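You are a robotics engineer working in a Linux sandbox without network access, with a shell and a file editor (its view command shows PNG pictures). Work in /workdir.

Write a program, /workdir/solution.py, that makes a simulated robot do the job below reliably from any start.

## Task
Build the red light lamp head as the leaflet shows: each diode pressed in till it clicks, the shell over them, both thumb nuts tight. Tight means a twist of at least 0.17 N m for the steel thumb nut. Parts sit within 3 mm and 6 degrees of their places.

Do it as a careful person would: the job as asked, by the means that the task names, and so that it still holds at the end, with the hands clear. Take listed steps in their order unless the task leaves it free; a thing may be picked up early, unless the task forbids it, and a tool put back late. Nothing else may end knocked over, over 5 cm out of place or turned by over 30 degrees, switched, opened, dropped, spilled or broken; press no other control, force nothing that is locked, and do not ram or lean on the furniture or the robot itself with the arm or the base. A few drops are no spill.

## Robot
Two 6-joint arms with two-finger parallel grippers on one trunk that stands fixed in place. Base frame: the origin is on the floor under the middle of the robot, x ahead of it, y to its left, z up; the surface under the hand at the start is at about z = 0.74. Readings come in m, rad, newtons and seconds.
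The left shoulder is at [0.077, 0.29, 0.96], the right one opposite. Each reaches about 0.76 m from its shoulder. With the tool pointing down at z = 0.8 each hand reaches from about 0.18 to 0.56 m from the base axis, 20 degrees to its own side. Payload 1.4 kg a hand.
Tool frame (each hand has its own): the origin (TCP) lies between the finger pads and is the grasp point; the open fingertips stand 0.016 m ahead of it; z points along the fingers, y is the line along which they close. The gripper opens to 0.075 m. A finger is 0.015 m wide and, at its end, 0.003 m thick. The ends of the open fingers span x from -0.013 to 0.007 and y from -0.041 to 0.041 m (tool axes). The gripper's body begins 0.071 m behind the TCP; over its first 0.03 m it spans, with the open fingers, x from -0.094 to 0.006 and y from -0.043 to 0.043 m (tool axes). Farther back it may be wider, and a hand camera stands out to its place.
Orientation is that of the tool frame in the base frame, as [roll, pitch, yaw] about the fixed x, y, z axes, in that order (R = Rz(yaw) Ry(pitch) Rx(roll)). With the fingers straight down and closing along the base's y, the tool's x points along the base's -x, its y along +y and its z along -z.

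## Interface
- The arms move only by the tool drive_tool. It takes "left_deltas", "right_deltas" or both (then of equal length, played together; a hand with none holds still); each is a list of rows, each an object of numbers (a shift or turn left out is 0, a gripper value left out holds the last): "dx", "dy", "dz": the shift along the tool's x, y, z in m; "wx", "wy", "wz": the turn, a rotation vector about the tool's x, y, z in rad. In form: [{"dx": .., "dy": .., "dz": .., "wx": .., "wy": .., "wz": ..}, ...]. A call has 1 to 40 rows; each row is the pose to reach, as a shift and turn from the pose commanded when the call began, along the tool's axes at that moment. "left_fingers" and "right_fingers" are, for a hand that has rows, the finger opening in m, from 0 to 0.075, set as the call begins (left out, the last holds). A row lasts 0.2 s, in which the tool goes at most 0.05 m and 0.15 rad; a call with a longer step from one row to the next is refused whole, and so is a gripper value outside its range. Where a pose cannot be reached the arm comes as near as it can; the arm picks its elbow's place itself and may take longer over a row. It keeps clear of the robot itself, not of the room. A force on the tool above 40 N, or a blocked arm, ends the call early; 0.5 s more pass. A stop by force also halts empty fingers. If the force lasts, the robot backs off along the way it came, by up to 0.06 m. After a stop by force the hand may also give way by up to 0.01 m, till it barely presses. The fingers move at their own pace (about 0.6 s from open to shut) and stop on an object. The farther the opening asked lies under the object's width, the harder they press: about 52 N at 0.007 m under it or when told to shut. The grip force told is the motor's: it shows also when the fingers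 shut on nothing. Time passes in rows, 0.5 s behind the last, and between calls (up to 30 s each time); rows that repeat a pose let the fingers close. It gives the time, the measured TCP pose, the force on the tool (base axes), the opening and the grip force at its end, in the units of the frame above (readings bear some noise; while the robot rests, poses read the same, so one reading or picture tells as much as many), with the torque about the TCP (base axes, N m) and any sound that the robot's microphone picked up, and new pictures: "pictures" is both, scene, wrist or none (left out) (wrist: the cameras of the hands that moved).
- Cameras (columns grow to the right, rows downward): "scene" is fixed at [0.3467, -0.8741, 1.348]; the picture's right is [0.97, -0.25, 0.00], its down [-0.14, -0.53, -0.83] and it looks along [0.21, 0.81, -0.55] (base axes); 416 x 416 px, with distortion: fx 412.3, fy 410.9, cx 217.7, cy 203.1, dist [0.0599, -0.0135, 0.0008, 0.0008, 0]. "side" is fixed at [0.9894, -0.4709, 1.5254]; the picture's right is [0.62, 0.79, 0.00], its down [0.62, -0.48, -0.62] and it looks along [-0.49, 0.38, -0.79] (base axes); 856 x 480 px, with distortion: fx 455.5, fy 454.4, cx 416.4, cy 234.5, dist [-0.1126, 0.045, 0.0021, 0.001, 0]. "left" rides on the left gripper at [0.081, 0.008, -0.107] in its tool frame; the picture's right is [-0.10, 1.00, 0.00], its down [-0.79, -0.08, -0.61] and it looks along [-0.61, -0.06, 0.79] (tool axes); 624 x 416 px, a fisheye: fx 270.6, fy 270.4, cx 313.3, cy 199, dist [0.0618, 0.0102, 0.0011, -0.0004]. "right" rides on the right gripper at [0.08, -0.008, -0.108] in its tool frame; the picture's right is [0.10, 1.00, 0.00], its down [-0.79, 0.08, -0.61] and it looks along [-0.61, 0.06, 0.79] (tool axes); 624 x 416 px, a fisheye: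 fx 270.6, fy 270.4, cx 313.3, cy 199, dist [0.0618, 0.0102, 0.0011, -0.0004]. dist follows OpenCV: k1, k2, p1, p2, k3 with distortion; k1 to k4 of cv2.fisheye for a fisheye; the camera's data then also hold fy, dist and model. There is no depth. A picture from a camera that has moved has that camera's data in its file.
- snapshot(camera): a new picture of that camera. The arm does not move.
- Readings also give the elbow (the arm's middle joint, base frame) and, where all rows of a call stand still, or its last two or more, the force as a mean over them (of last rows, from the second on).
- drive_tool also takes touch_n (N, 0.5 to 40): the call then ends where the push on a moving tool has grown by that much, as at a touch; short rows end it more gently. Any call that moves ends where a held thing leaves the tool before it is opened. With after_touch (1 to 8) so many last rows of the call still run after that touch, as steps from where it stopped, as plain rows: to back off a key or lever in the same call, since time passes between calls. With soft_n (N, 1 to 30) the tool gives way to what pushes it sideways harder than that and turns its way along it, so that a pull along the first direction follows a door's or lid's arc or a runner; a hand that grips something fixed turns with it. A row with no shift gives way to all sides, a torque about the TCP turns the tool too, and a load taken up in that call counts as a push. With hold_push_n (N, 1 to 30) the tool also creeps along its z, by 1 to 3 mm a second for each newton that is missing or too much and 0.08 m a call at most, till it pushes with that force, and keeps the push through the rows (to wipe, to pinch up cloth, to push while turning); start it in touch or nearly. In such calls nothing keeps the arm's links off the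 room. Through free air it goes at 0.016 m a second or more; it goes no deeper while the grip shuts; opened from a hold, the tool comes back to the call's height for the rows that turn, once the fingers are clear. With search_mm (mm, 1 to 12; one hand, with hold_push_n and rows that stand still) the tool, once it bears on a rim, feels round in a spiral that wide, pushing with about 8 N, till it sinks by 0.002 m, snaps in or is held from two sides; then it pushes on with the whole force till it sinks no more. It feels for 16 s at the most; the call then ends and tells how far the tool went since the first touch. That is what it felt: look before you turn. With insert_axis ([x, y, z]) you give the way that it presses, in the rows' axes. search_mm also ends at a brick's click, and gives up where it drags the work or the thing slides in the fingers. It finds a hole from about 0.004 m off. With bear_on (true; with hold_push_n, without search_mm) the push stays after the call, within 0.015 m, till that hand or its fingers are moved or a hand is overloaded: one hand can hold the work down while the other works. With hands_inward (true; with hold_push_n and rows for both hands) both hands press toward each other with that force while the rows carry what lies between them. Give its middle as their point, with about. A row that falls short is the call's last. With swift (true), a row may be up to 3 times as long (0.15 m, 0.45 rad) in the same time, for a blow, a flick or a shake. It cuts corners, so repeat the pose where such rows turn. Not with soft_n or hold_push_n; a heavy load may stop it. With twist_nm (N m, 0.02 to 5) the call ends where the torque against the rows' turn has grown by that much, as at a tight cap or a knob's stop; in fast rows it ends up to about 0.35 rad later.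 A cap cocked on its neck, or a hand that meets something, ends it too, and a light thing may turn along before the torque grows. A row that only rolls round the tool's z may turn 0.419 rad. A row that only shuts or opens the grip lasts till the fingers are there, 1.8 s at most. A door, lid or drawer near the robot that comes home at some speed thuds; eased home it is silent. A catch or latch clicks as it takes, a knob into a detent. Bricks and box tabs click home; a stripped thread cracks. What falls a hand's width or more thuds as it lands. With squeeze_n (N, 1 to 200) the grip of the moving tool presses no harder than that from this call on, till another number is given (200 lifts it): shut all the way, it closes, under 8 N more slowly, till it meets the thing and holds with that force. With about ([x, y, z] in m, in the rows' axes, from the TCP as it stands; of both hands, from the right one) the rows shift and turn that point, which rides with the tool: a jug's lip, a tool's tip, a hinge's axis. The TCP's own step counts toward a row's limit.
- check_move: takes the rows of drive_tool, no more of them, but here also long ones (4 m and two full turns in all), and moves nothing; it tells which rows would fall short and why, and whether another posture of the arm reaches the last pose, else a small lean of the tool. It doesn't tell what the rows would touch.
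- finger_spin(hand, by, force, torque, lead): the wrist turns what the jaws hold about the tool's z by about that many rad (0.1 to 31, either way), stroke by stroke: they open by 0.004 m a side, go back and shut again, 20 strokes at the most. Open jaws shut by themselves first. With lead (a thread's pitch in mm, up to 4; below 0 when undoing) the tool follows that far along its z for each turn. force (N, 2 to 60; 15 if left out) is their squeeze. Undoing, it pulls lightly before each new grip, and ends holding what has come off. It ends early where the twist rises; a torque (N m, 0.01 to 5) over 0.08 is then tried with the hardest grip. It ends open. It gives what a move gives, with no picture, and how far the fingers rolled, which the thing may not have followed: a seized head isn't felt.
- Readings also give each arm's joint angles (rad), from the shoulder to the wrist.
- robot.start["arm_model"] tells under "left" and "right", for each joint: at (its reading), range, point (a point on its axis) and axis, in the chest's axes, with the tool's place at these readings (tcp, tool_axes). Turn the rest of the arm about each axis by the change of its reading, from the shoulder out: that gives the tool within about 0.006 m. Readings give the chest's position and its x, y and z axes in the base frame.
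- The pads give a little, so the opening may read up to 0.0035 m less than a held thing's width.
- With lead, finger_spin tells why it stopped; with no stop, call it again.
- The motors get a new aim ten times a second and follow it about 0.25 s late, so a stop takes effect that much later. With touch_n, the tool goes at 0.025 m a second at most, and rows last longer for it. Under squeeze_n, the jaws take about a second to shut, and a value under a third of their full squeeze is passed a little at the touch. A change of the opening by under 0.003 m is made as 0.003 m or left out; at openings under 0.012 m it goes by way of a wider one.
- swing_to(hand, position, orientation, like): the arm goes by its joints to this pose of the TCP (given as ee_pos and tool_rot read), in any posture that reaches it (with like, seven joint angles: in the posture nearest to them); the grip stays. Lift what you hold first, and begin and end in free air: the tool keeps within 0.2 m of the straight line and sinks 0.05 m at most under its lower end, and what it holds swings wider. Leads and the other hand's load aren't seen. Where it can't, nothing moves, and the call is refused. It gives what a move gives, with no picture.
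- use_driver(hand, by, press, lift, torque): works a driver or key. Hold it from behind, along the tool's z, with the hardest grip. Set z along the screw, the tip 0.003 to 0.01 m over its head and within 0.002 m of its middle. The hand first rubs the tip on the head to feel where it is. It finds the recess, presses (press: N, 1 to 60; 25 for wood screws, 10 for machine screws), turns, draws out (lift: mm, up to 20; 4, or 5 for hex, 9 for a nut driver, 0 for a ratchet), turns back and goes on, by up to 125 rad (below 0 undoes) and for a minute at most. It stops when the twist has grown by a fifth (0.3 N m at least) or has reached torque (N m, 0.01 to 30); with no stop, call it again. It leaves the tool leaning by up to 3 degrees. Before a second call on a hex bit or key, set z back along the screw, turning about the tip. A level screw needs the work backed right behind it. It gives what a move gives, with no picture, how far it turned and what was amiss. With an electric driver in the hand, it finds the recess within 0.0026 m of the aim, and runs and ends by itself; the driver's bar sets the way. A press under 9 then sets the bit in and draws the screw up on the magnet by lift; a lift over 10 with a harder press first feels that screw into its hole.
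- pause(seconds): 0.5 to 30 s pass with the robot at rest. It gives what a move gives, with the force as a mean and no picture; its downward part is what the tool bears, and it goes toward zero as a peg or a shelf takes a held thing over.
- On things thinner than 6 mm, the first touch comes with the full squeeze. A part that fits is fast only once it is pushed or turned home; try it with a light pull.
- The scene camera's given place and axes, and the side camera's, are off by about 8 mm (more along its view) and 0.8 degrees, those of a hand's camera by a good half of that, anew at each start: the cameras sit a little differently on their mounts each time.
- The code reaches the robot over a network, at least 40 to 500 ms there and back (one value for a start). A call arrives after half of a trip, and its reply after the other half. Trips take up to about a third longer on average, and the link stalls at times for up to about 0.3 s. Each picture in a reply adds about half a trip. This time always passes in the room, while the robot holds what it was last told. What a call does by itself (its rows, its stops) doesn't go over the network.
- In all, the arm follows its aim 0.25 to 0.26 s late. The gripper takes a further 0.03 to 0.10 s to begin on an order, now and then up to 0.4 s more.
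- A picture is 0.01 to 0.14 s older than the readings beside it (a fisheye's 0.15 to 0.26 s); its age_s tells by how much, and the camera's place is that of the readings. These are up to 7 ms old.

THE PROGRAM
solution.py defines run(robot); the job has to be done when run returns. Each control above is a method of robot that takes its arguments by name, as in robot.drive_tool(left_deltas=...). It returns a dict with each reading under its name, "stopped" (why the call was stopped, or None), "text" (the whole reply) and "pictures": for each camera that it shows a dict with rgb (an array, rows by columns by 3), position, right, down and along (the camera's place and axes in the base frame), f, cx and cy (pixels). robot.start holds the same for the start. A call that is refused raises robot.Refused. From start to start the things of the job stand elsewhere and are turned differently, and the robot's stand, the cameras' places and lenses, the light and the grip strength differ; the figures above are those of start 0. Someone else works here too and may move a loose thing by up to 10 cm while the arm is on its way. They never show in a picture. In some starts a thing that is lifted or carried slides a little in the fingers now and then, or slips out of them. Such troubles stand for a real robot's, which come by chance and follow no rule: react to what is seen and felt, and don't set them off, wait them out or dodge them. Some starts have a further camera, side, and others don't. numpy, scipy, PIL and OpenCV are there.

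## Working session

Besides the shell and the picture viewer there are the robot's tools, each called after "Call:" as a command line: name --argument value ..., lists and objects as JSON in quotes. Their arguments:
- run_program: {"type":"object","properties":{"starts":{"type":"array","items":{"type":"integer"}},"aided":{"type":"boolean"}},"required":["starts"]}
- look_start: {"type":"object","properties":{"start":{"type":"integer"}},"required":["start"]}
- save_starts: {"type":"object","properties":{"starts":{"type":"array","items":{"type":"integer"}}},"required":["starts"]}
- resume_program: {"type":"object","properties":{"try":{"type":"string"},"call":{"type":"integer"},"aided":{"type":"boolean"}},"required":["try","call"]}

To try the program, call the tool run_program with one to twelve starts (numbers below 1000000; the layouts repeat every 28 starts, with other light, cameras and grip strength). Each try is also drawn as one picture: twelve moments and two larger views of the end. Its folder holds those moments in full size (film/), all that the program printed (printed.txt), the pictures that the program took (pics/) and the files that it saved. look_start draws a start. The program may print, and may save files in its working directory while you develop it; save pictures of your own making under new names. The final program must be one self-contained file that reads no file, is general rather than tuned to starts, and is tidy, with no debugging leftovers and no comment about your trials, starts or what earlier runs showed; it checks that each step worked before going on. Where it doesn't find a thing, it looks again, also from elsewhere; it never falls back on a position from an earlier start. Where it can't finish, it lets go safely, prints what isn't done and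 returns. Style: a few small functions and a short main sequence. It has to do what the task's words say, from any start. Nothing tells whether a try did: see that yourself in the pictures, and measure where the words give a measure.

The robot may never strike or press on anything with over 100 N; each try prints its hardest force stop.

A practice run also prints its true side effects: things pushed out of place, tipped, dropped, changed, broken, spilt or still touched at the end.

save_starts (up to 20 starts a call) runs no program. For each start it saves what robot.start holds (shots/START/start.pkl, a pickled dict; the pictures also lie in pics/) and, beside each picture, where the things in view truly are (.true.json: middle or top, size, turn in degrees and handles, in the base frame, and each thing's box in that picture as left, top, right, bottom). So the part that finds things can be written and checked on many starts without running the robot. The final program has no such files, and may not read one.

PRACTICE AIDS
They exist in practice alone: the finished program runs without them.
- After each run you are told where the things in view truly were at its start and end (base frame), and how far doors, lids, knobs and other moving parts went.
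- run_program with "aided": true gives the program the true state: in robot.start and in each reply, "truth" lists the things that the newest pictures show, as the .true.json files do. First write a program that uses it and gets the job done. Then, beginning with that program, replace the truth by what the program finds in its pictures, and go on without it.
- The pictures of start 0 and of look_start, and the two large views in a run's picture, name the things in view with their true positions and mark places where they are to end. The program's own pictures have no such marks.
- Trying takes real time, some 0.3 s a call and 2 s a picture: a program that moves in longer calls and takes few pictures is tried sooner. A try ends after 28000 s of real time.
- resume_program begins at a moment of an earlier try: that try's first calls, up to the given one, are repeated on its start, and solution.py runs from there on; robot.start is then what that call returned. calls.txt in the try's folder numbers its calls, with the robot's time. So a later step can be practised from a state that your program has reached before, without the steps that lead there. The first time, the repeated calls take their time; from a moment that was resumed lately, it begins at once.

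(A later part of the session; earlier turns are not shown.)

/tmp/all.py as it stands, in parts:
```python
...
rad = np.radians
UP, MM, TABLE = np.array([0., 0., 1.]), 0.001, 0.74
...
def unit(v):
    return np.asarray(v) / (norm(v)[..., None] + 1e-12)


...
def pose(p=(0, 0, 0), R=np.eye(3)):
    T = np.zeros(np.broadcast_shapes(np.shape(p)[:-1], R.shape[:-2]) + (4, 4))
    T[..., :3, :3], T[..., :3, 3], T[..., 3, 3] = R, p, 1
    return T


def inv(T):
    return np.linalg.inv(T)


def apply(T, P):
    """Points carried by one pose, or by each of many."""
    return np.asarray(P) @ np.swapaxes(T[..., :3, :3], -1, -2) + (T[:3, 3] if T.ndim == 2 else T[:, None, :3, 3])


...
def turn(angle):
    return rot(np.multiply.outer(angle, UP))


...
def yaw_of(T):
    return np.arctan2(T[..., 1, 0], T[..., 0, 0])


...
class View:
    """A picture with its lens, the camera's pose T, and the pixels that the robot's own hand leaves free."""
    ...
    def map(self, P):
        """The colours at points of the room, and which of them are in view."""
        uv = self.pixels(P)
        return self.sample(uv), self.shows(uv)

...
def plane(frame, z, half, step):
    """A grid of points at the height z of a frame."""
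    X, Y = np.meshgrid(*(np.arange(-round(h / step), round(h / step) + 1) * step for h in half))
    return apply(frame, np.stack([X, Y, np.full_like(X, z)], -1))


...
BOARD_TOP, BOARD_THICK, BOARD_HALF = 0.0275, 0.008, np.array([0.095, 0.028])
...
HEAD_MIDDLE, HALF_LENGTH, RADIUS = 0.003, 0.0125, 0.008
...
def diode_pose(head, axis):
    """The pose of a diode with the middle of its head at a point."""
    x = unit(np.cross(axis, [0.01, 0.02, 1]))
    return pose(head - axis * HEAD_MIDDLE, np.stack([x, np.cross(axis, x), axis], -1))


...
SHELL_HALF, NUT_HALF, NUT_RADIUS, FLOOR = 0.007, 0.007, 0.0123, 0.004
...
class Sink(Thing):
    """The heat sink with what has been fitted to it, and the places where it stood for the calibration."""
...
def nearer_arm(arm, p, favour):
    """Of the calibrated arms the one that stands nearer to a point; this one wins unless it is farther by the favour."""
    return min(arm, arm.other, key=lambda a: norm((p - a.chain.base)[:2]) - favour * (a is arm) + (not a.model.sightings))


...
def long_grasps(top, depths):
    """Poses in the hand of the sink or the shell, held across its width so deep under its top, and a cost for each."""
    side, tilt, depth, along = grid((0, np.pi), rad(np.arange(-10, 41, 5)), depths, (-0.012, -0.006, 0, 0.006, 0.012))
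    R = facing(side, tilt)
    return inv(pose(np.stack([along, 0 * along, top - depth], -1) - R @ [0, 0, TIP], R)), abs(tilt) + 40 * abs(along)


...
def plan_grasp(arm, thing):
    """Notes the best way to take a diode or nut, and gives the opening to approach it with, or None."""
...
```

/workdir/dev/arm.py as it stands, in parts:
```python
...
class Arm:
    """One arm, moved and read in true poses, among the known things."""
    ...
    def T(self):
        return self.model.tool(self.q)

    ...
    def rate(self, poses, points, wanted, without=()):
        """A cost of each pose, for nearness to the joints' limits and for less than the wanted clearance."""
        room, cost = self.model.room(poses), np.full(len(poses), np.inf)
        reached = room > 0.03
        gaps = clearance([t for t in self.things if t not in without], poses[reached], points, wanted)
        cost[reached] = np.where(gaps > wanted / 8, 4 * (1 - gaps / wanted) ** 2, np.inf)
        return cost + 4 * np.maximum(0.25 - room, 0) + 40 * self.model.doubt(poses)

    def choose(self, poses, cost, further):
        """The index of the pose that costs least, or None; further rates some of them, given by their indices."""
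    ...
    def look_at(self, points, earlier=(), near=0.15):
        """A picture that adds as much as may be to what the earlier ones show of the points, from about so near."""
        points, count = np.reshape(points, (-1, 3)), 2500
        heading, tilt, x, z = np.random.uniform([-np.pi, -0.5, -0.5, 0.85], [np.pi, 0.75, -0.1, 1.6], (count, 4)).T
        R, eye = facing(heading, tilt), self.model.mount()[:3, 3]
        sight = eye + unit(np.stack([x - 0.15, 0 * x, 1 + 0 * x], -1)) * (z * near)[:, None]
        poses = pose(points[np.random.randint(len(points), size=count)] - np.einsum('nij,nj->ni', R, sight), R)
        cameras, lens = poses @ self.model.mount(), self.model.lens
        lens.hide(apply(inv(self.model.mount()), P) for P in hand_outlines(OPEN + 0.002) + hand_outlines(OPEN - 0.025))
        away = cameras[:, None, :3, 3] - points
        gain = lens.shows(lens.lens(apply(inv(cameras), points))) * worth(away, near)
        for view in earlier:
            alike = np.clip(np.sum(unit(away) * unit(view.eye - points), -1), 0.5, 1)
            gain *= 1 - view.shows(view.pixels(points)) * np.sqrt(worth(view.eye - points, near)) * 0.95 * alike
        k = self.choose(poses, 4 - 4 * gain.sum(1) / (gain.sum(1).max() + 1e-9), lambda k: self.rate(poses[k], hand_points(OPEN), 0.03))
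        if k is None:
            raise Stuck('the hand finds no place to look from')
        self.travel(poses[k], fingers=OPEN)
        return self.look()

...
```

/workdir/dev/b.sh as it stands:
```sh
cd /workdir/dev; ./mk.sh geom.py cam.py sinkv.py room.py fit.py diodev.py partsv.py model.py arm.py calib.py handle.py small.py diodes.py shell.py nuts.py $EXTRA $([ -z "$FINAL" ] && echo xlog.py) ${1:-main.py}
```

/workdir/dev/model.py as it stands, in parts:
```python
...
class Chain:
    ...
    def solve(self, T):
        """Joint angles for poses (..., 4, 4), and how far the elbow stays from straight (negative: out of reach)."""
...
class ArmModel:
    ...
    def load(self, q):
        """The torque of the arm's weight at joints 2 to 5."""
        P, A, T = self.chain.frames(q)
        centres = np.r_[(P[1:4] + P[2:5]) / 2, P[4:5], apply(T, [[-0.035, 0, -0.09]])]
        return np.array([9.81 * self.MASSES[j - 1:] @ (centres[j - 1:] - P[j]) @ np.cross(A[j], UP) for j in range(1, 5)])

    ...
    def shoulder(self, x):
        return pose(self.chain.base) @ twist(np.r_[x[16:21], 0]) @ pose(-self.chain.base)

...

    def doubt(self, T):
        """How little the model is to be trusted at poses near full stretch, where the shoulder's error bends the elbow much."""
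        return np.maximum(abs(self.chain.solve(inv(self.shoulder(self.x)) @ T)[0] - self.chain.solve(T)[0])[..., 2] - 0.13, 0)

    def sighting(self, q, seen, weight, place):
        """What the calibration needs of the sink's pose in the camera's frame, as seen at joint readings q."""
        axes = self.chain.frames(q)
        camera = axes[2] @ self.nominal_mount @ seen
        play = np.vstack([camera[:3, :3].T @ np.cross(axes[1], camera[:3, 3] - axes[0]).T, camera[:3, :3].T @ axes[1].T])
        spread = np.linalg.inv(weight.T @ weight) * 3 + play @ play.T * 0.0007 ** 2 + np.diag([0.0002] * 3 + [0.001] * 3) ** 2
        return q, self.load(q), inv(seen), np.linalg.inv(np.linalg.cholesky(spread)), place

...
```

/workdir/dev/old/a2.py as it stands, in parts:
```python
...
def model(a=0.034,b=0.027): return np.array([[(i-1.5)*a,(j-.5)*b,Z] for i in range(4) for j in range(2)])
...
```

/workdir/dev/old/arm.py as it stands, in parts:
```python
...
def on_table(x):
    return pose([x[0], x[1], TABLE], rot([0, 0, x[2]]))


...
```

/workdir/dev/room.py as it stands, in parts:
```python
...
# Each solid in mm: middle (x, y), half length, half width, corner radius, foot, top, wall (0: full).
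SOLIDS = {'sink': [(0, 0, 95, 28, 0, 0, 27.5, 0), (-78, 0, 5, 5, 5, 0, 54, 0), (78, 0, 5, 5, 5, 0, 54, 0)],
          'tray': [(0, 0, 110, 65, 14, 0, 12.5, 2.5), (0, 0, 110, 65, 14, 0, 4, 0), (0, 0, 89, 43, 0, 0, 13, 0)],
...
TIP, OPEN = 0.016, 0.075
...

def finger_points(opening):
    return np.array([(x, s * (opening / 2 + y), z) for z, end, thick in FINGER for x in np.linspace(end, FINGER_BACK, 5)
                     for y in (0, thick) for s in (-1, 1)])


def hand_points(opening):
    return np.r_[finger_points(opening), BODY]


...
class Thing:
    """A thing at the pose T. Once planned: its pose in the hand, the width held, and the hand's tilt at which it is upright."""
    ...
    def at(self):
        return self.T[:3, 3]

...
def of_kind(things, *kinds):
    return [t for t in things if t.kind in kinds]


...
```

```bash
cd /workdir/dev; python3 - <<'E'
s=open('room.py').read()
old=s[s.index("BODY = "):s.index("def finger_points")]
new='''BODY = np.array([(x, y, z) for x, z in [(-50, -55), (-64, -54), (-79, -54), (-93, -53), (-93, -68), (-94, -84), (-94, -100)]
                 for y in np.linspace(-45, 45, 9)] + [(x, y, z) for x, z in [(88, -88), (110, -125)] for y in (-25, 0, 25)]) * MM


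'''
s=s.replace(old,new).replace("(-78, 0, 5, 5, 5, 0, 54, 0), (78, 0, 5, 5, 5, 0, 54, 0)","(-78, 0, 8, 8, 8, 0, 54, 0), (78, 0, 8, 8, 8, 0, 54, 0)")
open('room.py','w').write(s)
s=open('model.py').read()
old=s[s.index("    def doubt"):s.index("    def sighting")]
new='''    def doubt(self, T):
        """How far the elbow is opened toward full stretch, where the model is not to be trusted."""
        return np.maximum(1.1 - self.chain.solve(inv(self.shoulder(self.x)) @ T)[0][..., 2], 0)

'''
s=s.replace(old,new); open('model.py','w').write(s)
s=open('arm.py').read()
s=s.replace("40 * self.model.doubt(poses)","9 * self.model.doubt(poses)")
s=s.replace("""        k = self.choose(poses, 4 - 4 * gain.sum(1) / (gain.sum(1).max() + 1e-9), lambda k: self.rate(poses[k], hand_points(OPEN), 0.03))
""","""        cost = 4 - 4 * gain.sum(1) / (gain.sum(1).max() + 1e-9) + 12 * self.model.doubt(poses)
        k = self.choose(poses, cost, lambda k: self.rate(poses[k], hand_points(OPEN), 0.03))
""")
open('arm.py','w').write(s)
E
cat > a28.py <<'E'
# offline planning over the layouts: how stretched are the best grasps?
import builtins; builtins.say=lambda *a:0; builtins.trace=lambda *a:0
import pickle, json, glob, sys
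from nuts import *
np.set_printoptions(precision=0, suppress=True, linewidth=200)
class R: start=pickle.load(open('/workdir/shots/0/start.pkl','rb'))
def truth(s):
    tr={}
    for f in glob.glob('/workdir/shots/%d/pics/*.true.json'%s):
        j=json.load(open(f)); j=j if isinstance(j,list) else j['things']
        for t in j: tr[t['name'],tuple(t['centre'])]=t
    return list(tr.values())
def world(s):
    tr=truth(s); get=lambda n:[t for t in tr if t['name'].endswith(n)]
    sink=Sink(); t=get('sink')[0]; sink.T=on_table(*t['centre'][:2],rad(t['yaw']))
    t=get('diode tray')[0]; tray=Thing('tray',on_table(*t['centre'][:2],rad(t['yaw']+90)))
    t=get('shell tray')[0]; dish=Thing('dish',on_table(*t['centre'][:2],rad(t['yaw']+90)))
    t=get('lamp shell')[0]; things=[sink,tray,dish,Thing('shell',pose(t['centre'],turn(rad(t['yaw']))))]
    things+=[Thing('nut',pose(t['centre']),'steel') for t in get('nut')]
    for t in get('diode'):
        c=np.array(t['centre']); l=apply(inv(tray.T),c); inside=(abs(l[:2])<[.11,.065]).all(); a=rad(t['tilt'])
        out=np.array([np.sign(l[0]),0,0]) if abs(l[0])-.089>abs(l[1])-.043 else np.array([0,np.sign(l[1]),0])
        h=unit(np.r_[np.random.randn(2),0]) if not inside else (out if t['tilt']<60 or c[2]>.754 else np.cross(out,UP)*np.random.choice([-1,1]))
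        ax=h*np.sin(a)+UP*np.cos(a)
        things.append(Thing('diode',diode_pose(c+ax*HEAD_MIDDLE,ax),t['name'].split()[0]))
    return things
if __name__=='__main__':
  np.random.seed(1)
  for s in map(int,sys.argv[1:]):
    things=world(s); sink=things[0]; left,right=Arm(R,'left',things),Arm(R,'right',things); left.other,right.other=right,left
    for a in (left,right): a.model.sightings=[1]
    grasps,awk=long_grasps(BOARD_TOP,(.013,.018)); arm=nearer_arm(right,sink.at,.03); poses=sink.T@inv(grasps)
    k=arm.choose(poses,awk,lambda k:arm.rate(poses[k],hand_points(OPEN),.005)); el=lambda a,T:np.degrees(a.chain.solve(T)[0][2])
    out=['sink %s %.0f'%(arm.side[0],el(arm,poses[k])) if k is not None else 'sink NONE']
    sink.T=on_table(.3,-.04,rad(60))
    sh=things[3]; grasps,awk=long_grasps(SHELL_HALF,(.006,.008,.01)); poses=sh.T@inv(grasps)
    k=right.choose(poses,awk,lambda k:right.rate(poses[k],hand_points(.072),.003,[sh])); out+=['shell %.0f'%el(right,poses[k]) if k is not None else 'shell NONE']
    things.remove(sh)
    for t in of_kind(things,'diode','nut'):
        arm=nearer_arm(left if t.kind=='diode' else right,t.at,.12); tilt=np.degrees(np.arccos(t.T[2,2]))
        if plan_grasp(arm,t):
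            e=el(arm,t.T@inv(t.grasp)); out.append('%s%s%.0f'%(t.kind[0],'!' if e<58 else '',e)+('(%s %s t%.0f c%.1f)'%(arm.side[0],t.at[:2]*1e3,tilt,arm.cost) if e<58 or arm.cost>9 else ''))
        else: out.append('NONE(%s %s t%.0f)'%(arm.side[0],t.at*1e3,tilt))
    print(s,*out,flush=True)
E
ls ../shots | tr '\n' ' '; time timeout 570 python3 a28.py $(seq 0 27)
```

```text
0 1 10 11 12 13 14 15 16 17 18 19 2 20 21 22 23 24 25 26 27 3 4 5 6 7 8 9 0 sink r 71 shell 72 n70 n86 d63 d60 d73(l [451. 103.] t90 c11.0) d73 d69(l [571. 130.] t90 c9.1) d63 d67 d65
1 sink r 64 shell 73 n69 n64 d64 d83 d!53(l [569. 103.] t35 c2.9) d64 d85 d67(l [526.  -4.] t90 c9.4) d69 d70
2 sink r 67 shell 63 n64 n65 d85 d128 d92(l [440.  97.] t90 c9.3) d71 d70 d130 d65 d64
3 sink r 68 shell 65 n102 n!57(r [ 568. -282.] t0 c1.8) d76 d137 d149 d64 d128 d70 d78 d67
4 sink r 67 shell 66 n77 n64 d145 d73 d71 d71(l [518.  -3.] t90 c9.6) d63 d63 d80 d73
5 sink r 77 shell 73 n69 n71 d71 d63 d74 d89(l [449. -54.] t90 c9.4) NONE(l [338.   1. 748.] t90) d87 d71 d81
6 sink r 46 shell 72 n70 n92 d82 d106 d60 d96 d81 d88 d67 d71
7 sink r 71 shell 63 n110 n80 d150 d85 d70 d78 d72 d121 d65 d66
8 sink r 71 shell 64 n76 n77 d64 d101 d102 d63 d138 d142 d80 d68
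9 sink r 85 shell 65 n100 n64 d70 d121 d66 d61 d107 d81 d69 d72
10 sink r 70 shell 72 n68 n77 d68 d65 d67 d72 d139 d74 d67 d65
11 sink r 91 shell 66 n81 n66 d65 d79 d90(l [505. 176.] t90 c9.2) d118 d100 d114 d69 d64
12 sink r 94 shell 67 n87 n70 d89 NONE(l [349.  35. 748.] t90) d102 d63 d71(l [494.  79.] t90 c9.2) d64 d72 d72
13 sink r 66 shell 71 n96 n63 d90(l [445.  77.] t90 c9.2) d!55(l [446. -54.] t45 c5.7) d78 d61 d89 d75 d63 d69
14 sink r 59 shell 71 n104 n83 NONE(l [458.  96. 752.] t90) d77(l [554. 226.] t90 c11.7) d64 d!47(l [490. 228.] t90 c6.2) d62 d111 d68 d65
15 sink r 65 shell 63 n101 n77 d133 d129 d110 d109 d69 d64 d75 d63
16 sink r 85 shell 65 n65 n71 d118 d74 d60 d61 d141 d96 d73 d78
17 sink r 69 shell 73 n86 n67 d140 d128 d102 d126 d67 d66 d65 d67
18 sink r 66 shell 65 n109 n66 d111 d80 d69 d70 d102 d113 d72 d64
19 sink l 69 shell 69 n100 n60 d84(l [498. 137.] t90 c10.8) d128 d133 d154 d64(l [532. 136.] t90 c11.3) d63 d63 d66
20 sink l 66 shell 67 n82 n64 d68 d77 d75 d63 d123 d84 d64 d65
21 sink r 69 shell 73 n85 n68 d90 d129 d77 d79 d86 d67 d81 d67
22 sink r 79 shell 65 n91 n64 d74 d59(l [532.  46.] t90 c10.3) d96 d64 d97 d115 d73 d64
23 sink r 69 shell 77 n66 n73 d72 d61 d77(l [590. 227.] t90 c13.7) d105 d85(l [524. 228.] t90 c9.2) d64 d68 d63
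24 sink r 68 shell 65 n97 n58 d78 d70 d67 d140 d73(l [488. 153.] t90 c9.3) d88 d72 d72
25 sink r 63 shell 64 n68 n70 d79 d73 d98 d117 d122 d!58(l [508.  -3.] t35 c4.0) d80 d68
26 sink r 65 shell 65 n!55(r [ 572. -369.] t0 c2.5) n!57(r [ 567. -204.] t0 c2.4) d71(l [506.  46.] t90 c9.7) d142 d100(l [462. 178.] t90 c10.7) d116 d71 d73(l [511. 153.] t90 c9.3) d69 d80
27 sink r 75 shell 72 n64 n72 d109 d138 d63 d80 NONE(l [358.  34. 748.] t90) d65 d69 d70
real	1m32.784s
user	1m28.106s
sys	0m5.377s
```

```bash
cd /workdir/dev; cat > a29.py <<'E'
from a28 import *
import cv2
np.set_printoptions(precision=1)
for s in (14,23,19,0):
    things=world(s); tray=things[1]
    print(s,'tray',tray.at*1e3,np.degrees(yaw_of(tray.T)))
    for t in truth(s):
        if t['name'].endswith('diode') and t['tilt']>60 and t['centre'][2]>.749: print('   ',t['name'],apply(inv(tray.T),np.array(t['centre']))*1e3,t['yaw'],t['tilt'])
ims=[]
for s in (14,23):
    st=pickle.load(open('/workdir/shots/%d/start.pkl'%s,'rb')); tray=world(s)[1]
    for name in ('left','right','side','scene'):
        if name in st['pictures']:
            v=View(st['pictures'][name]); im=v.map(plane(tray.T,.012,(.15,.1),.0005))[0][::-1]; ims.append(im)
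    ims+=[ims[0]*0]*(-len(ims)%4)
cv2.imwrite('/workdir/v/m.png',np.vstack([np.hstack(ims[i:i+4]) for i in range(0,len(ims),4)]).astype(np.uint8)[...,::-1])
E
python3 a29.py
```

```text
14 tray [545. 150. 740.] 0.0
    red diode [-87. -54.  12.] 90.0 90
23 tray [545. 150. 740.] 0.0
    red diode [-99.  49.  14.] -3.0 70
19 tray [500. 191. 740.] -1.0
    red diode [ -1.1 -54.   12. ] 91.0 90
    red diode [ 33.  -54.4  12. ] -92.0 90
0 tray [545.  50. 740.] 0.0
    black diode [-94.  53.  12.] -85.0 90
    black diode [-77. -54.  16.] -147.0 91
```

View /workdir/v/m.png

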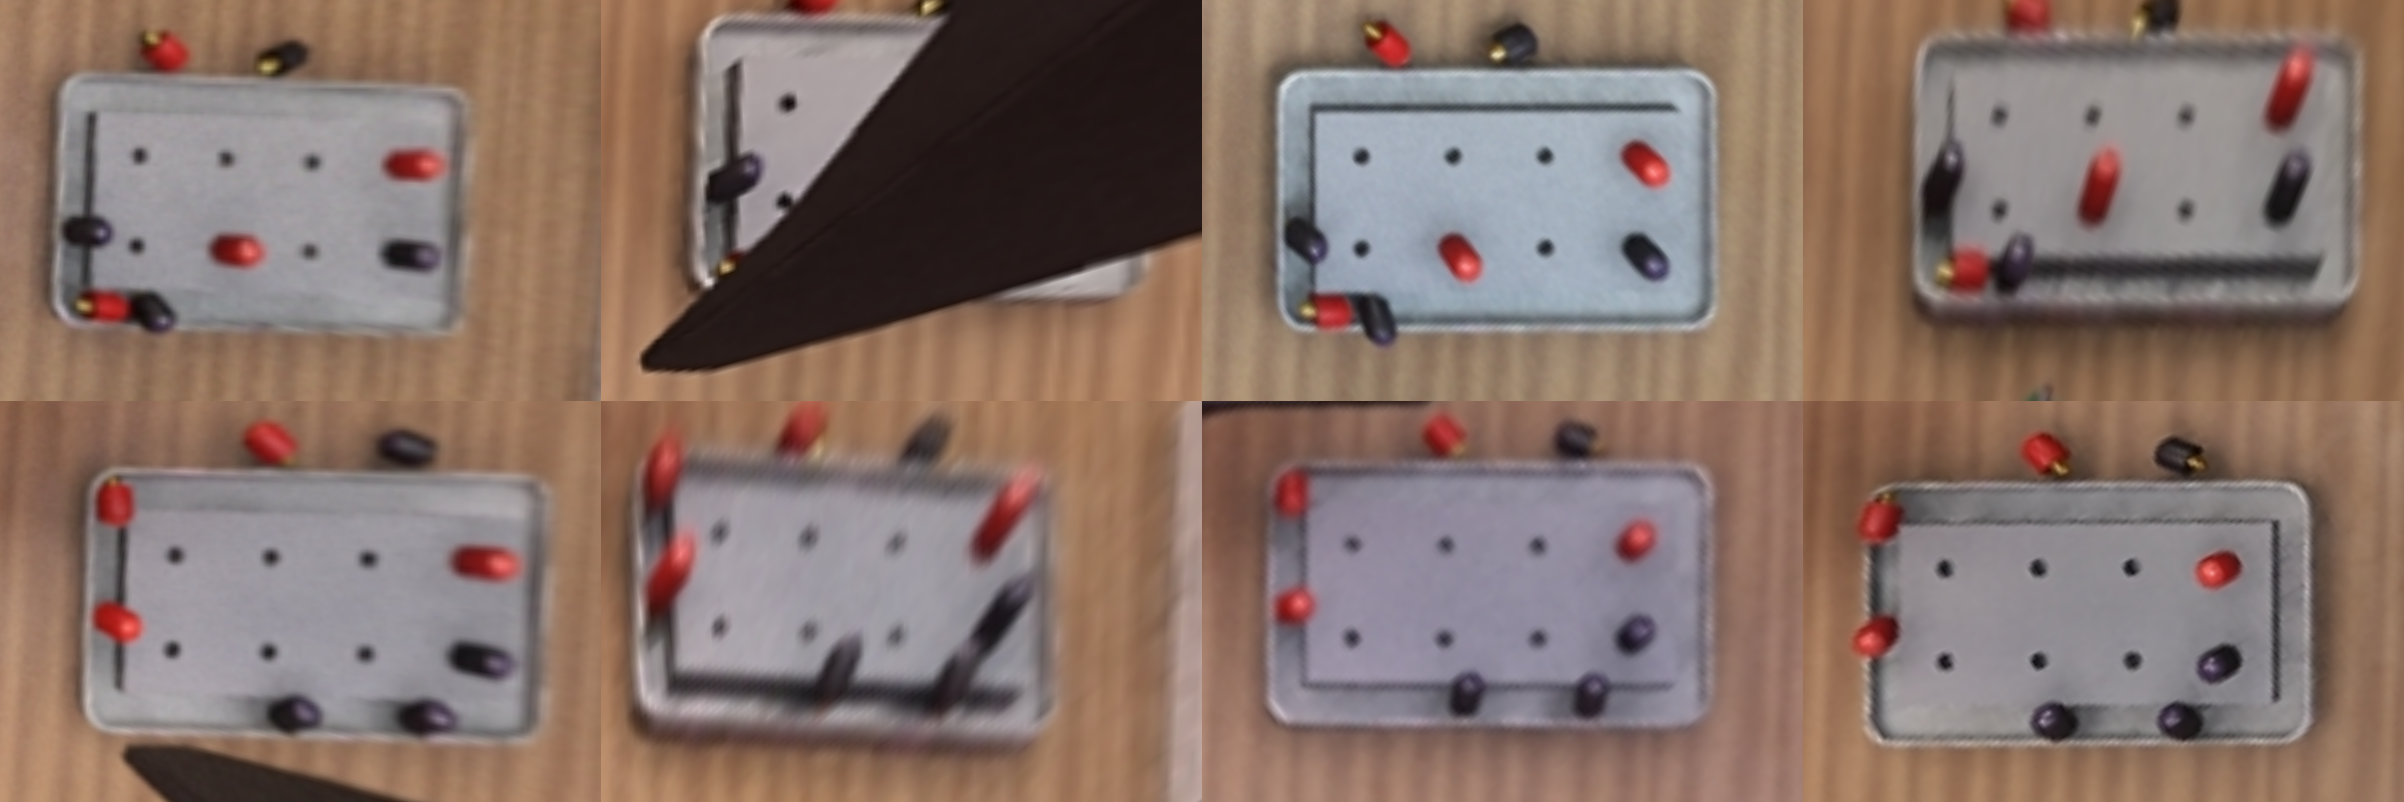

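```bash
cd /workdir/dev; wc -l *.py | tail -80; cat b.sh
```

```text
     4 a1.py
    15 a10.py
    56 a11.py
    14 a12.py
     7 a13.py
    13 a14.py
    16 a15.py
    27 a16.py
    20 a17.py
    37 a18.py
    13 a19.py
    25 a2.py
    16 a20.py
    17 a21.py
    13 a22.py
    16 a23.py
    29 a24.py
    26 a25.py
    17 a26.py
    57 a27.py
    44 a28.py
    16 a29.py
    33 a3.py
    13 a4.py
    20 a5.py
    27 a6.py
    15 a7.py
    15 a8.py
    27 a9.py
   182 arm.py
    76 calib.py
    88 cam.py
    72 diodes.py
   107 diodev.py
    71 fit.py
    98 geom.py
   171 handle.py
    20 ld.py
    33 main.py
    51 mock.py
   165 model.py
    15 mont.py
   161 nuts.py
   112 partsv.py
    81 room.py
   107 shell.py
    99 sinkv.py
   165 small.py
    20 x1.py
    24 x2.py
    10 x3.py
    23 x4.py
    42 x5.py
    64 xlog.py
    19 xs0.py
  2724 total
cd /workdir/dev; ./mk.sh geom.py cam.py sinkv.py room.py fit.py diodev.py partsv.py model.py arm.py calib.py handle.py small.py diodes.py shell.py nuts.py $EXTRA $([ -z "$FINAL" ] && echo xlog.py) ${1:-main.py}
```

```bash
cd /workdir/dev; cat small.py diodes.py
```

```text
from handle import *

# ---------------------------------------------------------------- bringing a diode or a nut upright into an upright hand

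# The hand's tilts at which it can stand a thing on the table.
STANDING = rad([-41, 53])


def round_grasps(middle, side, tilts):
    """Ways to hold a round thing across its side (from, to along its axis): its pose in the hand, the tilt, a cost."""
    tilt, x, z = grid(rad(tilts), np.arange(-6, 7, 3) * MM, np.arange(9, 18.1, 1.5) * MM)
    grasps = pose(np.stack([x, 0 * x, z], -1), facing(0 * tilt, tilt).swapaxes(1, 2)) @ pose(-UP * middle)
    x_on, _, z_on = apply(grasps, np.outer(np.linspace(*side, 14), UP)).transpose(2, 0, 1)
    inside = np.min([TIP - z_on, FINGER_BACK - x_on, (x_on - FINGER[0, 1] + 0.91 * (TIP - z_on)) * 0.74], 0)
    contact = np.clip(inside / MM / 4 + 0.55, 0, 1).sum(1)
    cost = 8 / (contact + 0.5) + np.where((tilt > STANDING[0]) & (tilt < STANDING[1]), 1.5 * (tilt != 0) + 0.5 * abs(tilt), 6 + 0.5 * abs(np.cos(tilt)))
    usable = (contact > 1) & ((tilt != 0) | ((x == 0) & (abs(z - 0.014) < 0.0025)))
    return grasps[usable], tilt[usable], cost[usable]


def grasps_of(kind):
    """Poses of a diode or nut in the hand, with the hand's tilt at which it is upright, a cost, and the width held."""
    if kind == 'nut':
        ways = round_grasps(0, (-NUT_HALF, NUT_HALF), np.arange(-30, 51, 5))
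        return *ways, np.full(len(ways[0]), 2 * NUT_RADIUS)
    grasps, tilt, cost = round_grasps(HEAD_MIDDLE, (-0.005, 0.008), np.r_[-120:-55:10, -48:-35:2, -30:41:10, 44:55:3, 60:121:10])
    ends = np.array([pose([x * MM, 0, z * MM], rot([s * np.pi / 2, 0, 0])) for x in (-2, 0, 2) for z in (11, 13) for s in (-1, 1)])
    ones = np.ones(len(ends))
    return np.r_[grasps, ends], np.r_[tilt, ones * np.pi], np.r_[cost, ones * 9], np.r_[2 * RADIUS + 0 * tilt, ones * 2 * HALF_LENGTH]


def plan_grasp(arm, thing):
    """Notes the best way to take a diode or nut, and gives the opening to approach it with, or None."""
    grasps, tilt, cost, width = grasps_of(thing.kind)
    k, spin, slack = grid(np.arange(len(grasps)), rad(np.arange(0, 360, 15)), (0.008, 0.014))
    spun = thing.T @ pose(R=turn(spin))
    poses = spun @ inv(grasps[k])
    cost = cost[k] + 0.6 * (slack < 0.01) + 0.5 * abs(poses[:, 2, 1]) + np.random.uniform(0, max(thing.tries, 0), len(grasps))[k]
    cost[(poses[:, 2, 2] > -0.55) | (apply(poses, BODY)[..., 2].min(1) < TABLE + 0.001)] = np.inf

    def further(some):
        extra, others = np.zeros(len(some)), [t for t in arm.things if t is not thing]
        for held, wide in set(zip(width[k[some]], slack[some])):
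            these = (width[k[some]] == held) & (slack[some] == wide)
            points = np.r_[hand_points(held + wide), finger_points(held)[:80]]
            blocked = clearance(others, shifted(poses[some[these]], UP * 0.012), points, 0.003) < 0.001
            extra[these] = np.where(blocked, np.inf, arm.rate(poses[some[these]], points, 0.003, [thing]))
        return extra

    best = arm.choose(poses, cost, further)
    if best is not None:
        say('   plan', arm.side, 'lean %.0f' % np.degrees(tilt[k[best]]), 'at', grasps[k[best]][:3, 3] * 1e3, 'w', width[k[best]], slack[best], 'tilt %.0f roll %.0f' % (np.degrees(np.arcsin(-poses[best][2, 0])), np.degrees(np.arcsin(poses[best][2, 1]))), 'cost %.1f of %.1f' % (cost[best], arm.cost))  #dbg
        thing.T, thing.grasp, thing.tilt, thing.width = spun[best], grasps[k[best]], tilt[k[best]], width[k[best]]
        return thing.width + slack[best]


def inspect(arm, thing):
    """Looks closely at a diode or nut and its neighbours; gives it as it is found now, or None."""
    p, trays = thing.at, [t for t in of_kind(arm.things, 'tray', 'dish') if t.distance(thing.at[None]) < 0.03]
    views = arm.survey(p + circle(5, 0.012), 3 if trays and thing.kind == 'diode' else 2, 0.15)
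    for tray in trays:
        match, T, _ = fit_outline(views, PARTS[tray.kind], tray.T, ON_TABLE, (5, 3, 2))
        tray.T = T if match > 0.3 else tray.T
    near = lambda t: t.kind == thing.kind and norm((t.at - p)[:2]) < 0.045
    found = [t for t in (find_diodes if thing.kind == 'diode' else find_nuts)(views, p[:2], (0.07, 0.07), arm.things) if near(t)]
    arm.things[:] = [t for t in arm.things if not near(t) and not any(t.kind == f.kind and norm(t.at - f.at) < 0.012 for f in found)] + found
    again = min((t for t in found if t.colour == thing.colour), key=lambda t: norm(t.at - p), default=None)
    if again:
        again.tries = thing.tries
        check(views[-1], again)  #dbg
    return again


def stage(arm):
    """Stands the held diode or nut on the free table, or else lays it there so that it can be taken at a slant."""
    thing, sign = arm.held, arm.chain.sign
    x, y, heading, option = grid(np.arange(0.24, 0.47, 0.02), np.arange(0, 0.41, 0.02) * sign, rad(np.arange(-180, 180, 15)), range(4))
    spots, room = on_table(x, y, heading), np.concatenate([circle(12, 0.04, 0.012), circle(6, 0.02, 0.012)])
    cost = 3 * np.hypot(x - 0.31, y + 0.06 - 0.14 * sign)
    if STANDING[0] < thing.tilt < STANDING[1]:
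        lean = -0.02 * option * np.sign(thing.tilt)
        places = spots @ pose(-UP * thing.corners()[:, 2].min(), rot(np.outer(lean, [0, -1, 0])))
        then = pose(spots[:, :3, 3] + UP * 0.027, facing(arm.outward(spots[:, :3, 3])))
        cost += 20 * abs(lean)
    else:
        places = spots @ pose(UP * RADIUS, rot([0, -np.pi / 2, 0]) @ turn(option * np.pi / 2))
        then = spots @ pose([-0.012, 0, 0.022], facing(0, rad(49)))
    poses, points = places @ inv(thing.grasp), hand_points(thing.width + 0.016)
    cost[poses[:, 2, 2] > -0.55] = np.inf
    further = lambda k: arm.rate(shifted(poses[k], UP * MM), points, 0.005) + arm.rate(then[k], points, 0.005) \
        + np.where(clearance(arm.things, spots[k], room) < 0.011, 10, 0) + 6 * np.maximum(0.45 - arm.model.room(then[k]), 0)
    k = arm.choose(poses, cost, further)
    if k is None:
        raise Stuck('no free place was found for a %s' % thing.kind)
    say('   stage at', spots[k][:2, 3] * 1e3, 'heading %.0f option %d cost %.1f' % (np.degrees(heading[k]), option[k], arm.cost))  #dbg
    thing.tries = -2
    return set_down(arm, poses[k])


def fetch(hand, sink, kind, colour):
    """Gives the arm that holds a diode or nut upright in its upright hand, by way of the table where that is needed."""
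    lost, missed = False, []
    loose = lambda: [t for t in of_kind(hand.things, kind) if t.colour == colour]
    for _ in range(20):
        if lost or min((t.tries for t in loose()), default=9) > 2:
            survey(hand, sink)
        sought = min(loose(), key=lambda t: 0.15 * t.tries + norm(t.at - sink.at) + 0.3 * sum(norm(t.at - p) < 0.015 for p in missed), default=None)
        if not sought:
            continue
        arm = nearer_arm(hand, sought.at, 0.12)
        thing = inspect(arm, sought)
        if not thing:
            say('   not found', sought.at * 1e3)  #dbg
            missed.append(sought.at)
            lost = len(missed) % 3 == 0
            continue
        ready = thing.T[2, 2] > 0.999 and (thing.tries < 0 or norm(thing.at - sink.at) < 0.2)
        opening, thing.tries = plan_grasp(arm, thing), max(thing.tries, 0) + 1

        def sighted(view):
            match, T = align(view, head_parts(colour) if kind == 'diode' else PARTS[kind], thing.T)
            return T if match > 0.35 else None

        if not opening: say('   no plan')  #dbg
        if not opening or not take(arm, thing, opening, 200, sighted):
            lost = thing not in arm.things
        elif ready and thing.tilt == 0:
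            return arm
        else:
            lost = not stage(arm)
    raise Stuck('no %s %s could be taken' % (colour, kind))


def hover(arm, sink, point, heading):
    """Brings the held thing's middle, or else the fingertips, to just above a point of the sink.

    Gives the hand's pose for that point, or None if the sink is not there or the thing was lost.
    """
    held = holds(arm)
    end = arm.held.grasp[:3, 3] if held else UP * TIP
    at = lambda S, height: pose(apply(S, point) + UP * height - facing(heading) @ end, facing(heading))
    arm.travel(at(sink.T, 0.038))
    if holds(arm) != held:
        return None
    arm.move(at(sink.T, 0.024))
    S = resight_sink(arm.look(), sink)
    if S is None or holds(arm) != held:
        say('   no sink %.2f' % sink.match if S is None else '   lost')  #dbg
        return None
    arm.move(at(S, 0.012), pace=0.005)
    arm.settle(at(S, 0.012), 0.0005, 3)
    if held: check_hover(arm, sink, point, at(S, 0.012))  #dbg
    return at(S, 0) if holds(arm) == held else None


def fit_part(left, right, sink, kind, colour, put):
    """Fetches a diode or nut till put, which is given the arm that holds it, has fitted it."""
    for _ in range(6):
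        arm = fetch(left if kind == 'diode' else right, sink, kind, colour)
        if put(arm):
            return
        if not (holds(arm) and stage(arm)):
            survey(arm, sink)
        draw_sink_near(left, right, sink)
    raise Stuck('a %s %s could not be put in its place' % (colour, kind))
from small import *

# ---------------------------------------------------------------- step 3: the diodes

# The leaflet's pattern: the sockets of each colour, in the order in which they are filled.
PATTERN = {'red': (0, 3, 4, 7), 'black': (1, 2, 5, 6)}


def work_heading(arm, sink, socket):
    """The heading in which the upright hand best reaches a socket between the seated diodes."""
    turns = rad(np.arange(0, 360, 15))
    poses = pose(apply(sink.T, SEATS[socket]) + UP * 0.015, facing(yaw_of(sink.T) + turns))
    cost = 0.5 * abs(np.cos(turns)) + 4 * np.maximum(0.6 - arm.model.room(poses), 0)
    k = arm.choose(poses, cost, lambda k: arm.rate(poses[k], BODY, 0.02) + arm.rate(poses[k], finger_points(0.024), 0.003))
    if k is None:
        raise Stuck('the hand cannot reach a socket where the heat sink stands')
    return yaw_of(sink.T) + turns[k]


def press_home(arm, sink, socket, colour):
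    """Presses with the shut fingertips on a diode that has not clicked, if it shows in its socket; tells whether it is home."""
    views, clicks = arm.survey(apply(sink.T, SEATS[socket]) + circle(5, 0.012), 2, 0.15), arm.clicks
    search_sink(views[-1], sink, 0.12)
    seat = apply(sink.T, SEATS[socket])
    match, T = fit_diode(views, seat + UP * HEAD_MIDDLE, colour, True)
    say('   no click: match %.2f' % match, (T[:3, 3] - seat) * 1e3, T[:3, 2] * 57, truth_of('sink', 'diode', seat))  #dbg
    if match < 0.45 or norm(T[:2, 3] - seat[:2]) > 0.004 or T[2, 2] < 0.9:
        return False
    arm.grip(0)
    for _ in range(3):
        home = hover(arm, sink, SEATS[socket] + UP * HALF_LENGTH, work_heading(arm, sink, socket))
        if home is None:
            refind_sink(arm, sink)
            arm.grip(0)
            continue
        arm.push(30)
        above = arm.T[2, 3] - home[2, 3]
        say('   poked', (arm.T - home)[:3, 3] * 1e3, 'F', arm.force)  #dbg
        arm.push(1.5)
        arm.rise(0.03)
        if arm.clicks > clicks or above < 0:
            return True
    raise Stuck('a %s diode did not click' % colour)


def press_in(arm, sink, socket):
    """Presses the upright diode in the hand into a socket; tells whether it went in."""
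    colour, clicks = arm.held.colour, arm.clicks
    home = hover(arm, sink, SEATS[socket], work_heading(arm, sink, socket))
    if home is None:
        return False
    arm.push(28, search_mm=4)
    say('   pressed', (arm.T - home)[:3, 3] * 1e3, 'F', arm.force)  #dbg
    on_rim = arm.T[2, 3] - home[2, 3] > 0.004
    if arm.clicks == clicks:
        arm.push(30)
        say('   pressed again', (arm.T - home)[:3, 3] * 1e3, 'F', arm.force)  #dbg
    arm.push(1.5)
    if arm.clicks == clicks and on_rim:
        arm.rise(0.03)
        return False
    let_go(arm, 0.024)
    return arm.clicks > clicks or press_home(arm, sink, socket, colour)


def fit_diodes(left, right, sink):
    for colour, sockets in PATTERN.items():
        for socket in sockets:
            TAG[0] = 'd%d' % socket  #dbg
            fit_part(left, right, sink, 'diode', colour, lambda arm: press_in(arm, sink, socket))
            sink.add_diode(socket, colour)
            say('DONE', socket, 'real %.0f' % (time.time() - T0))  #dbg
```

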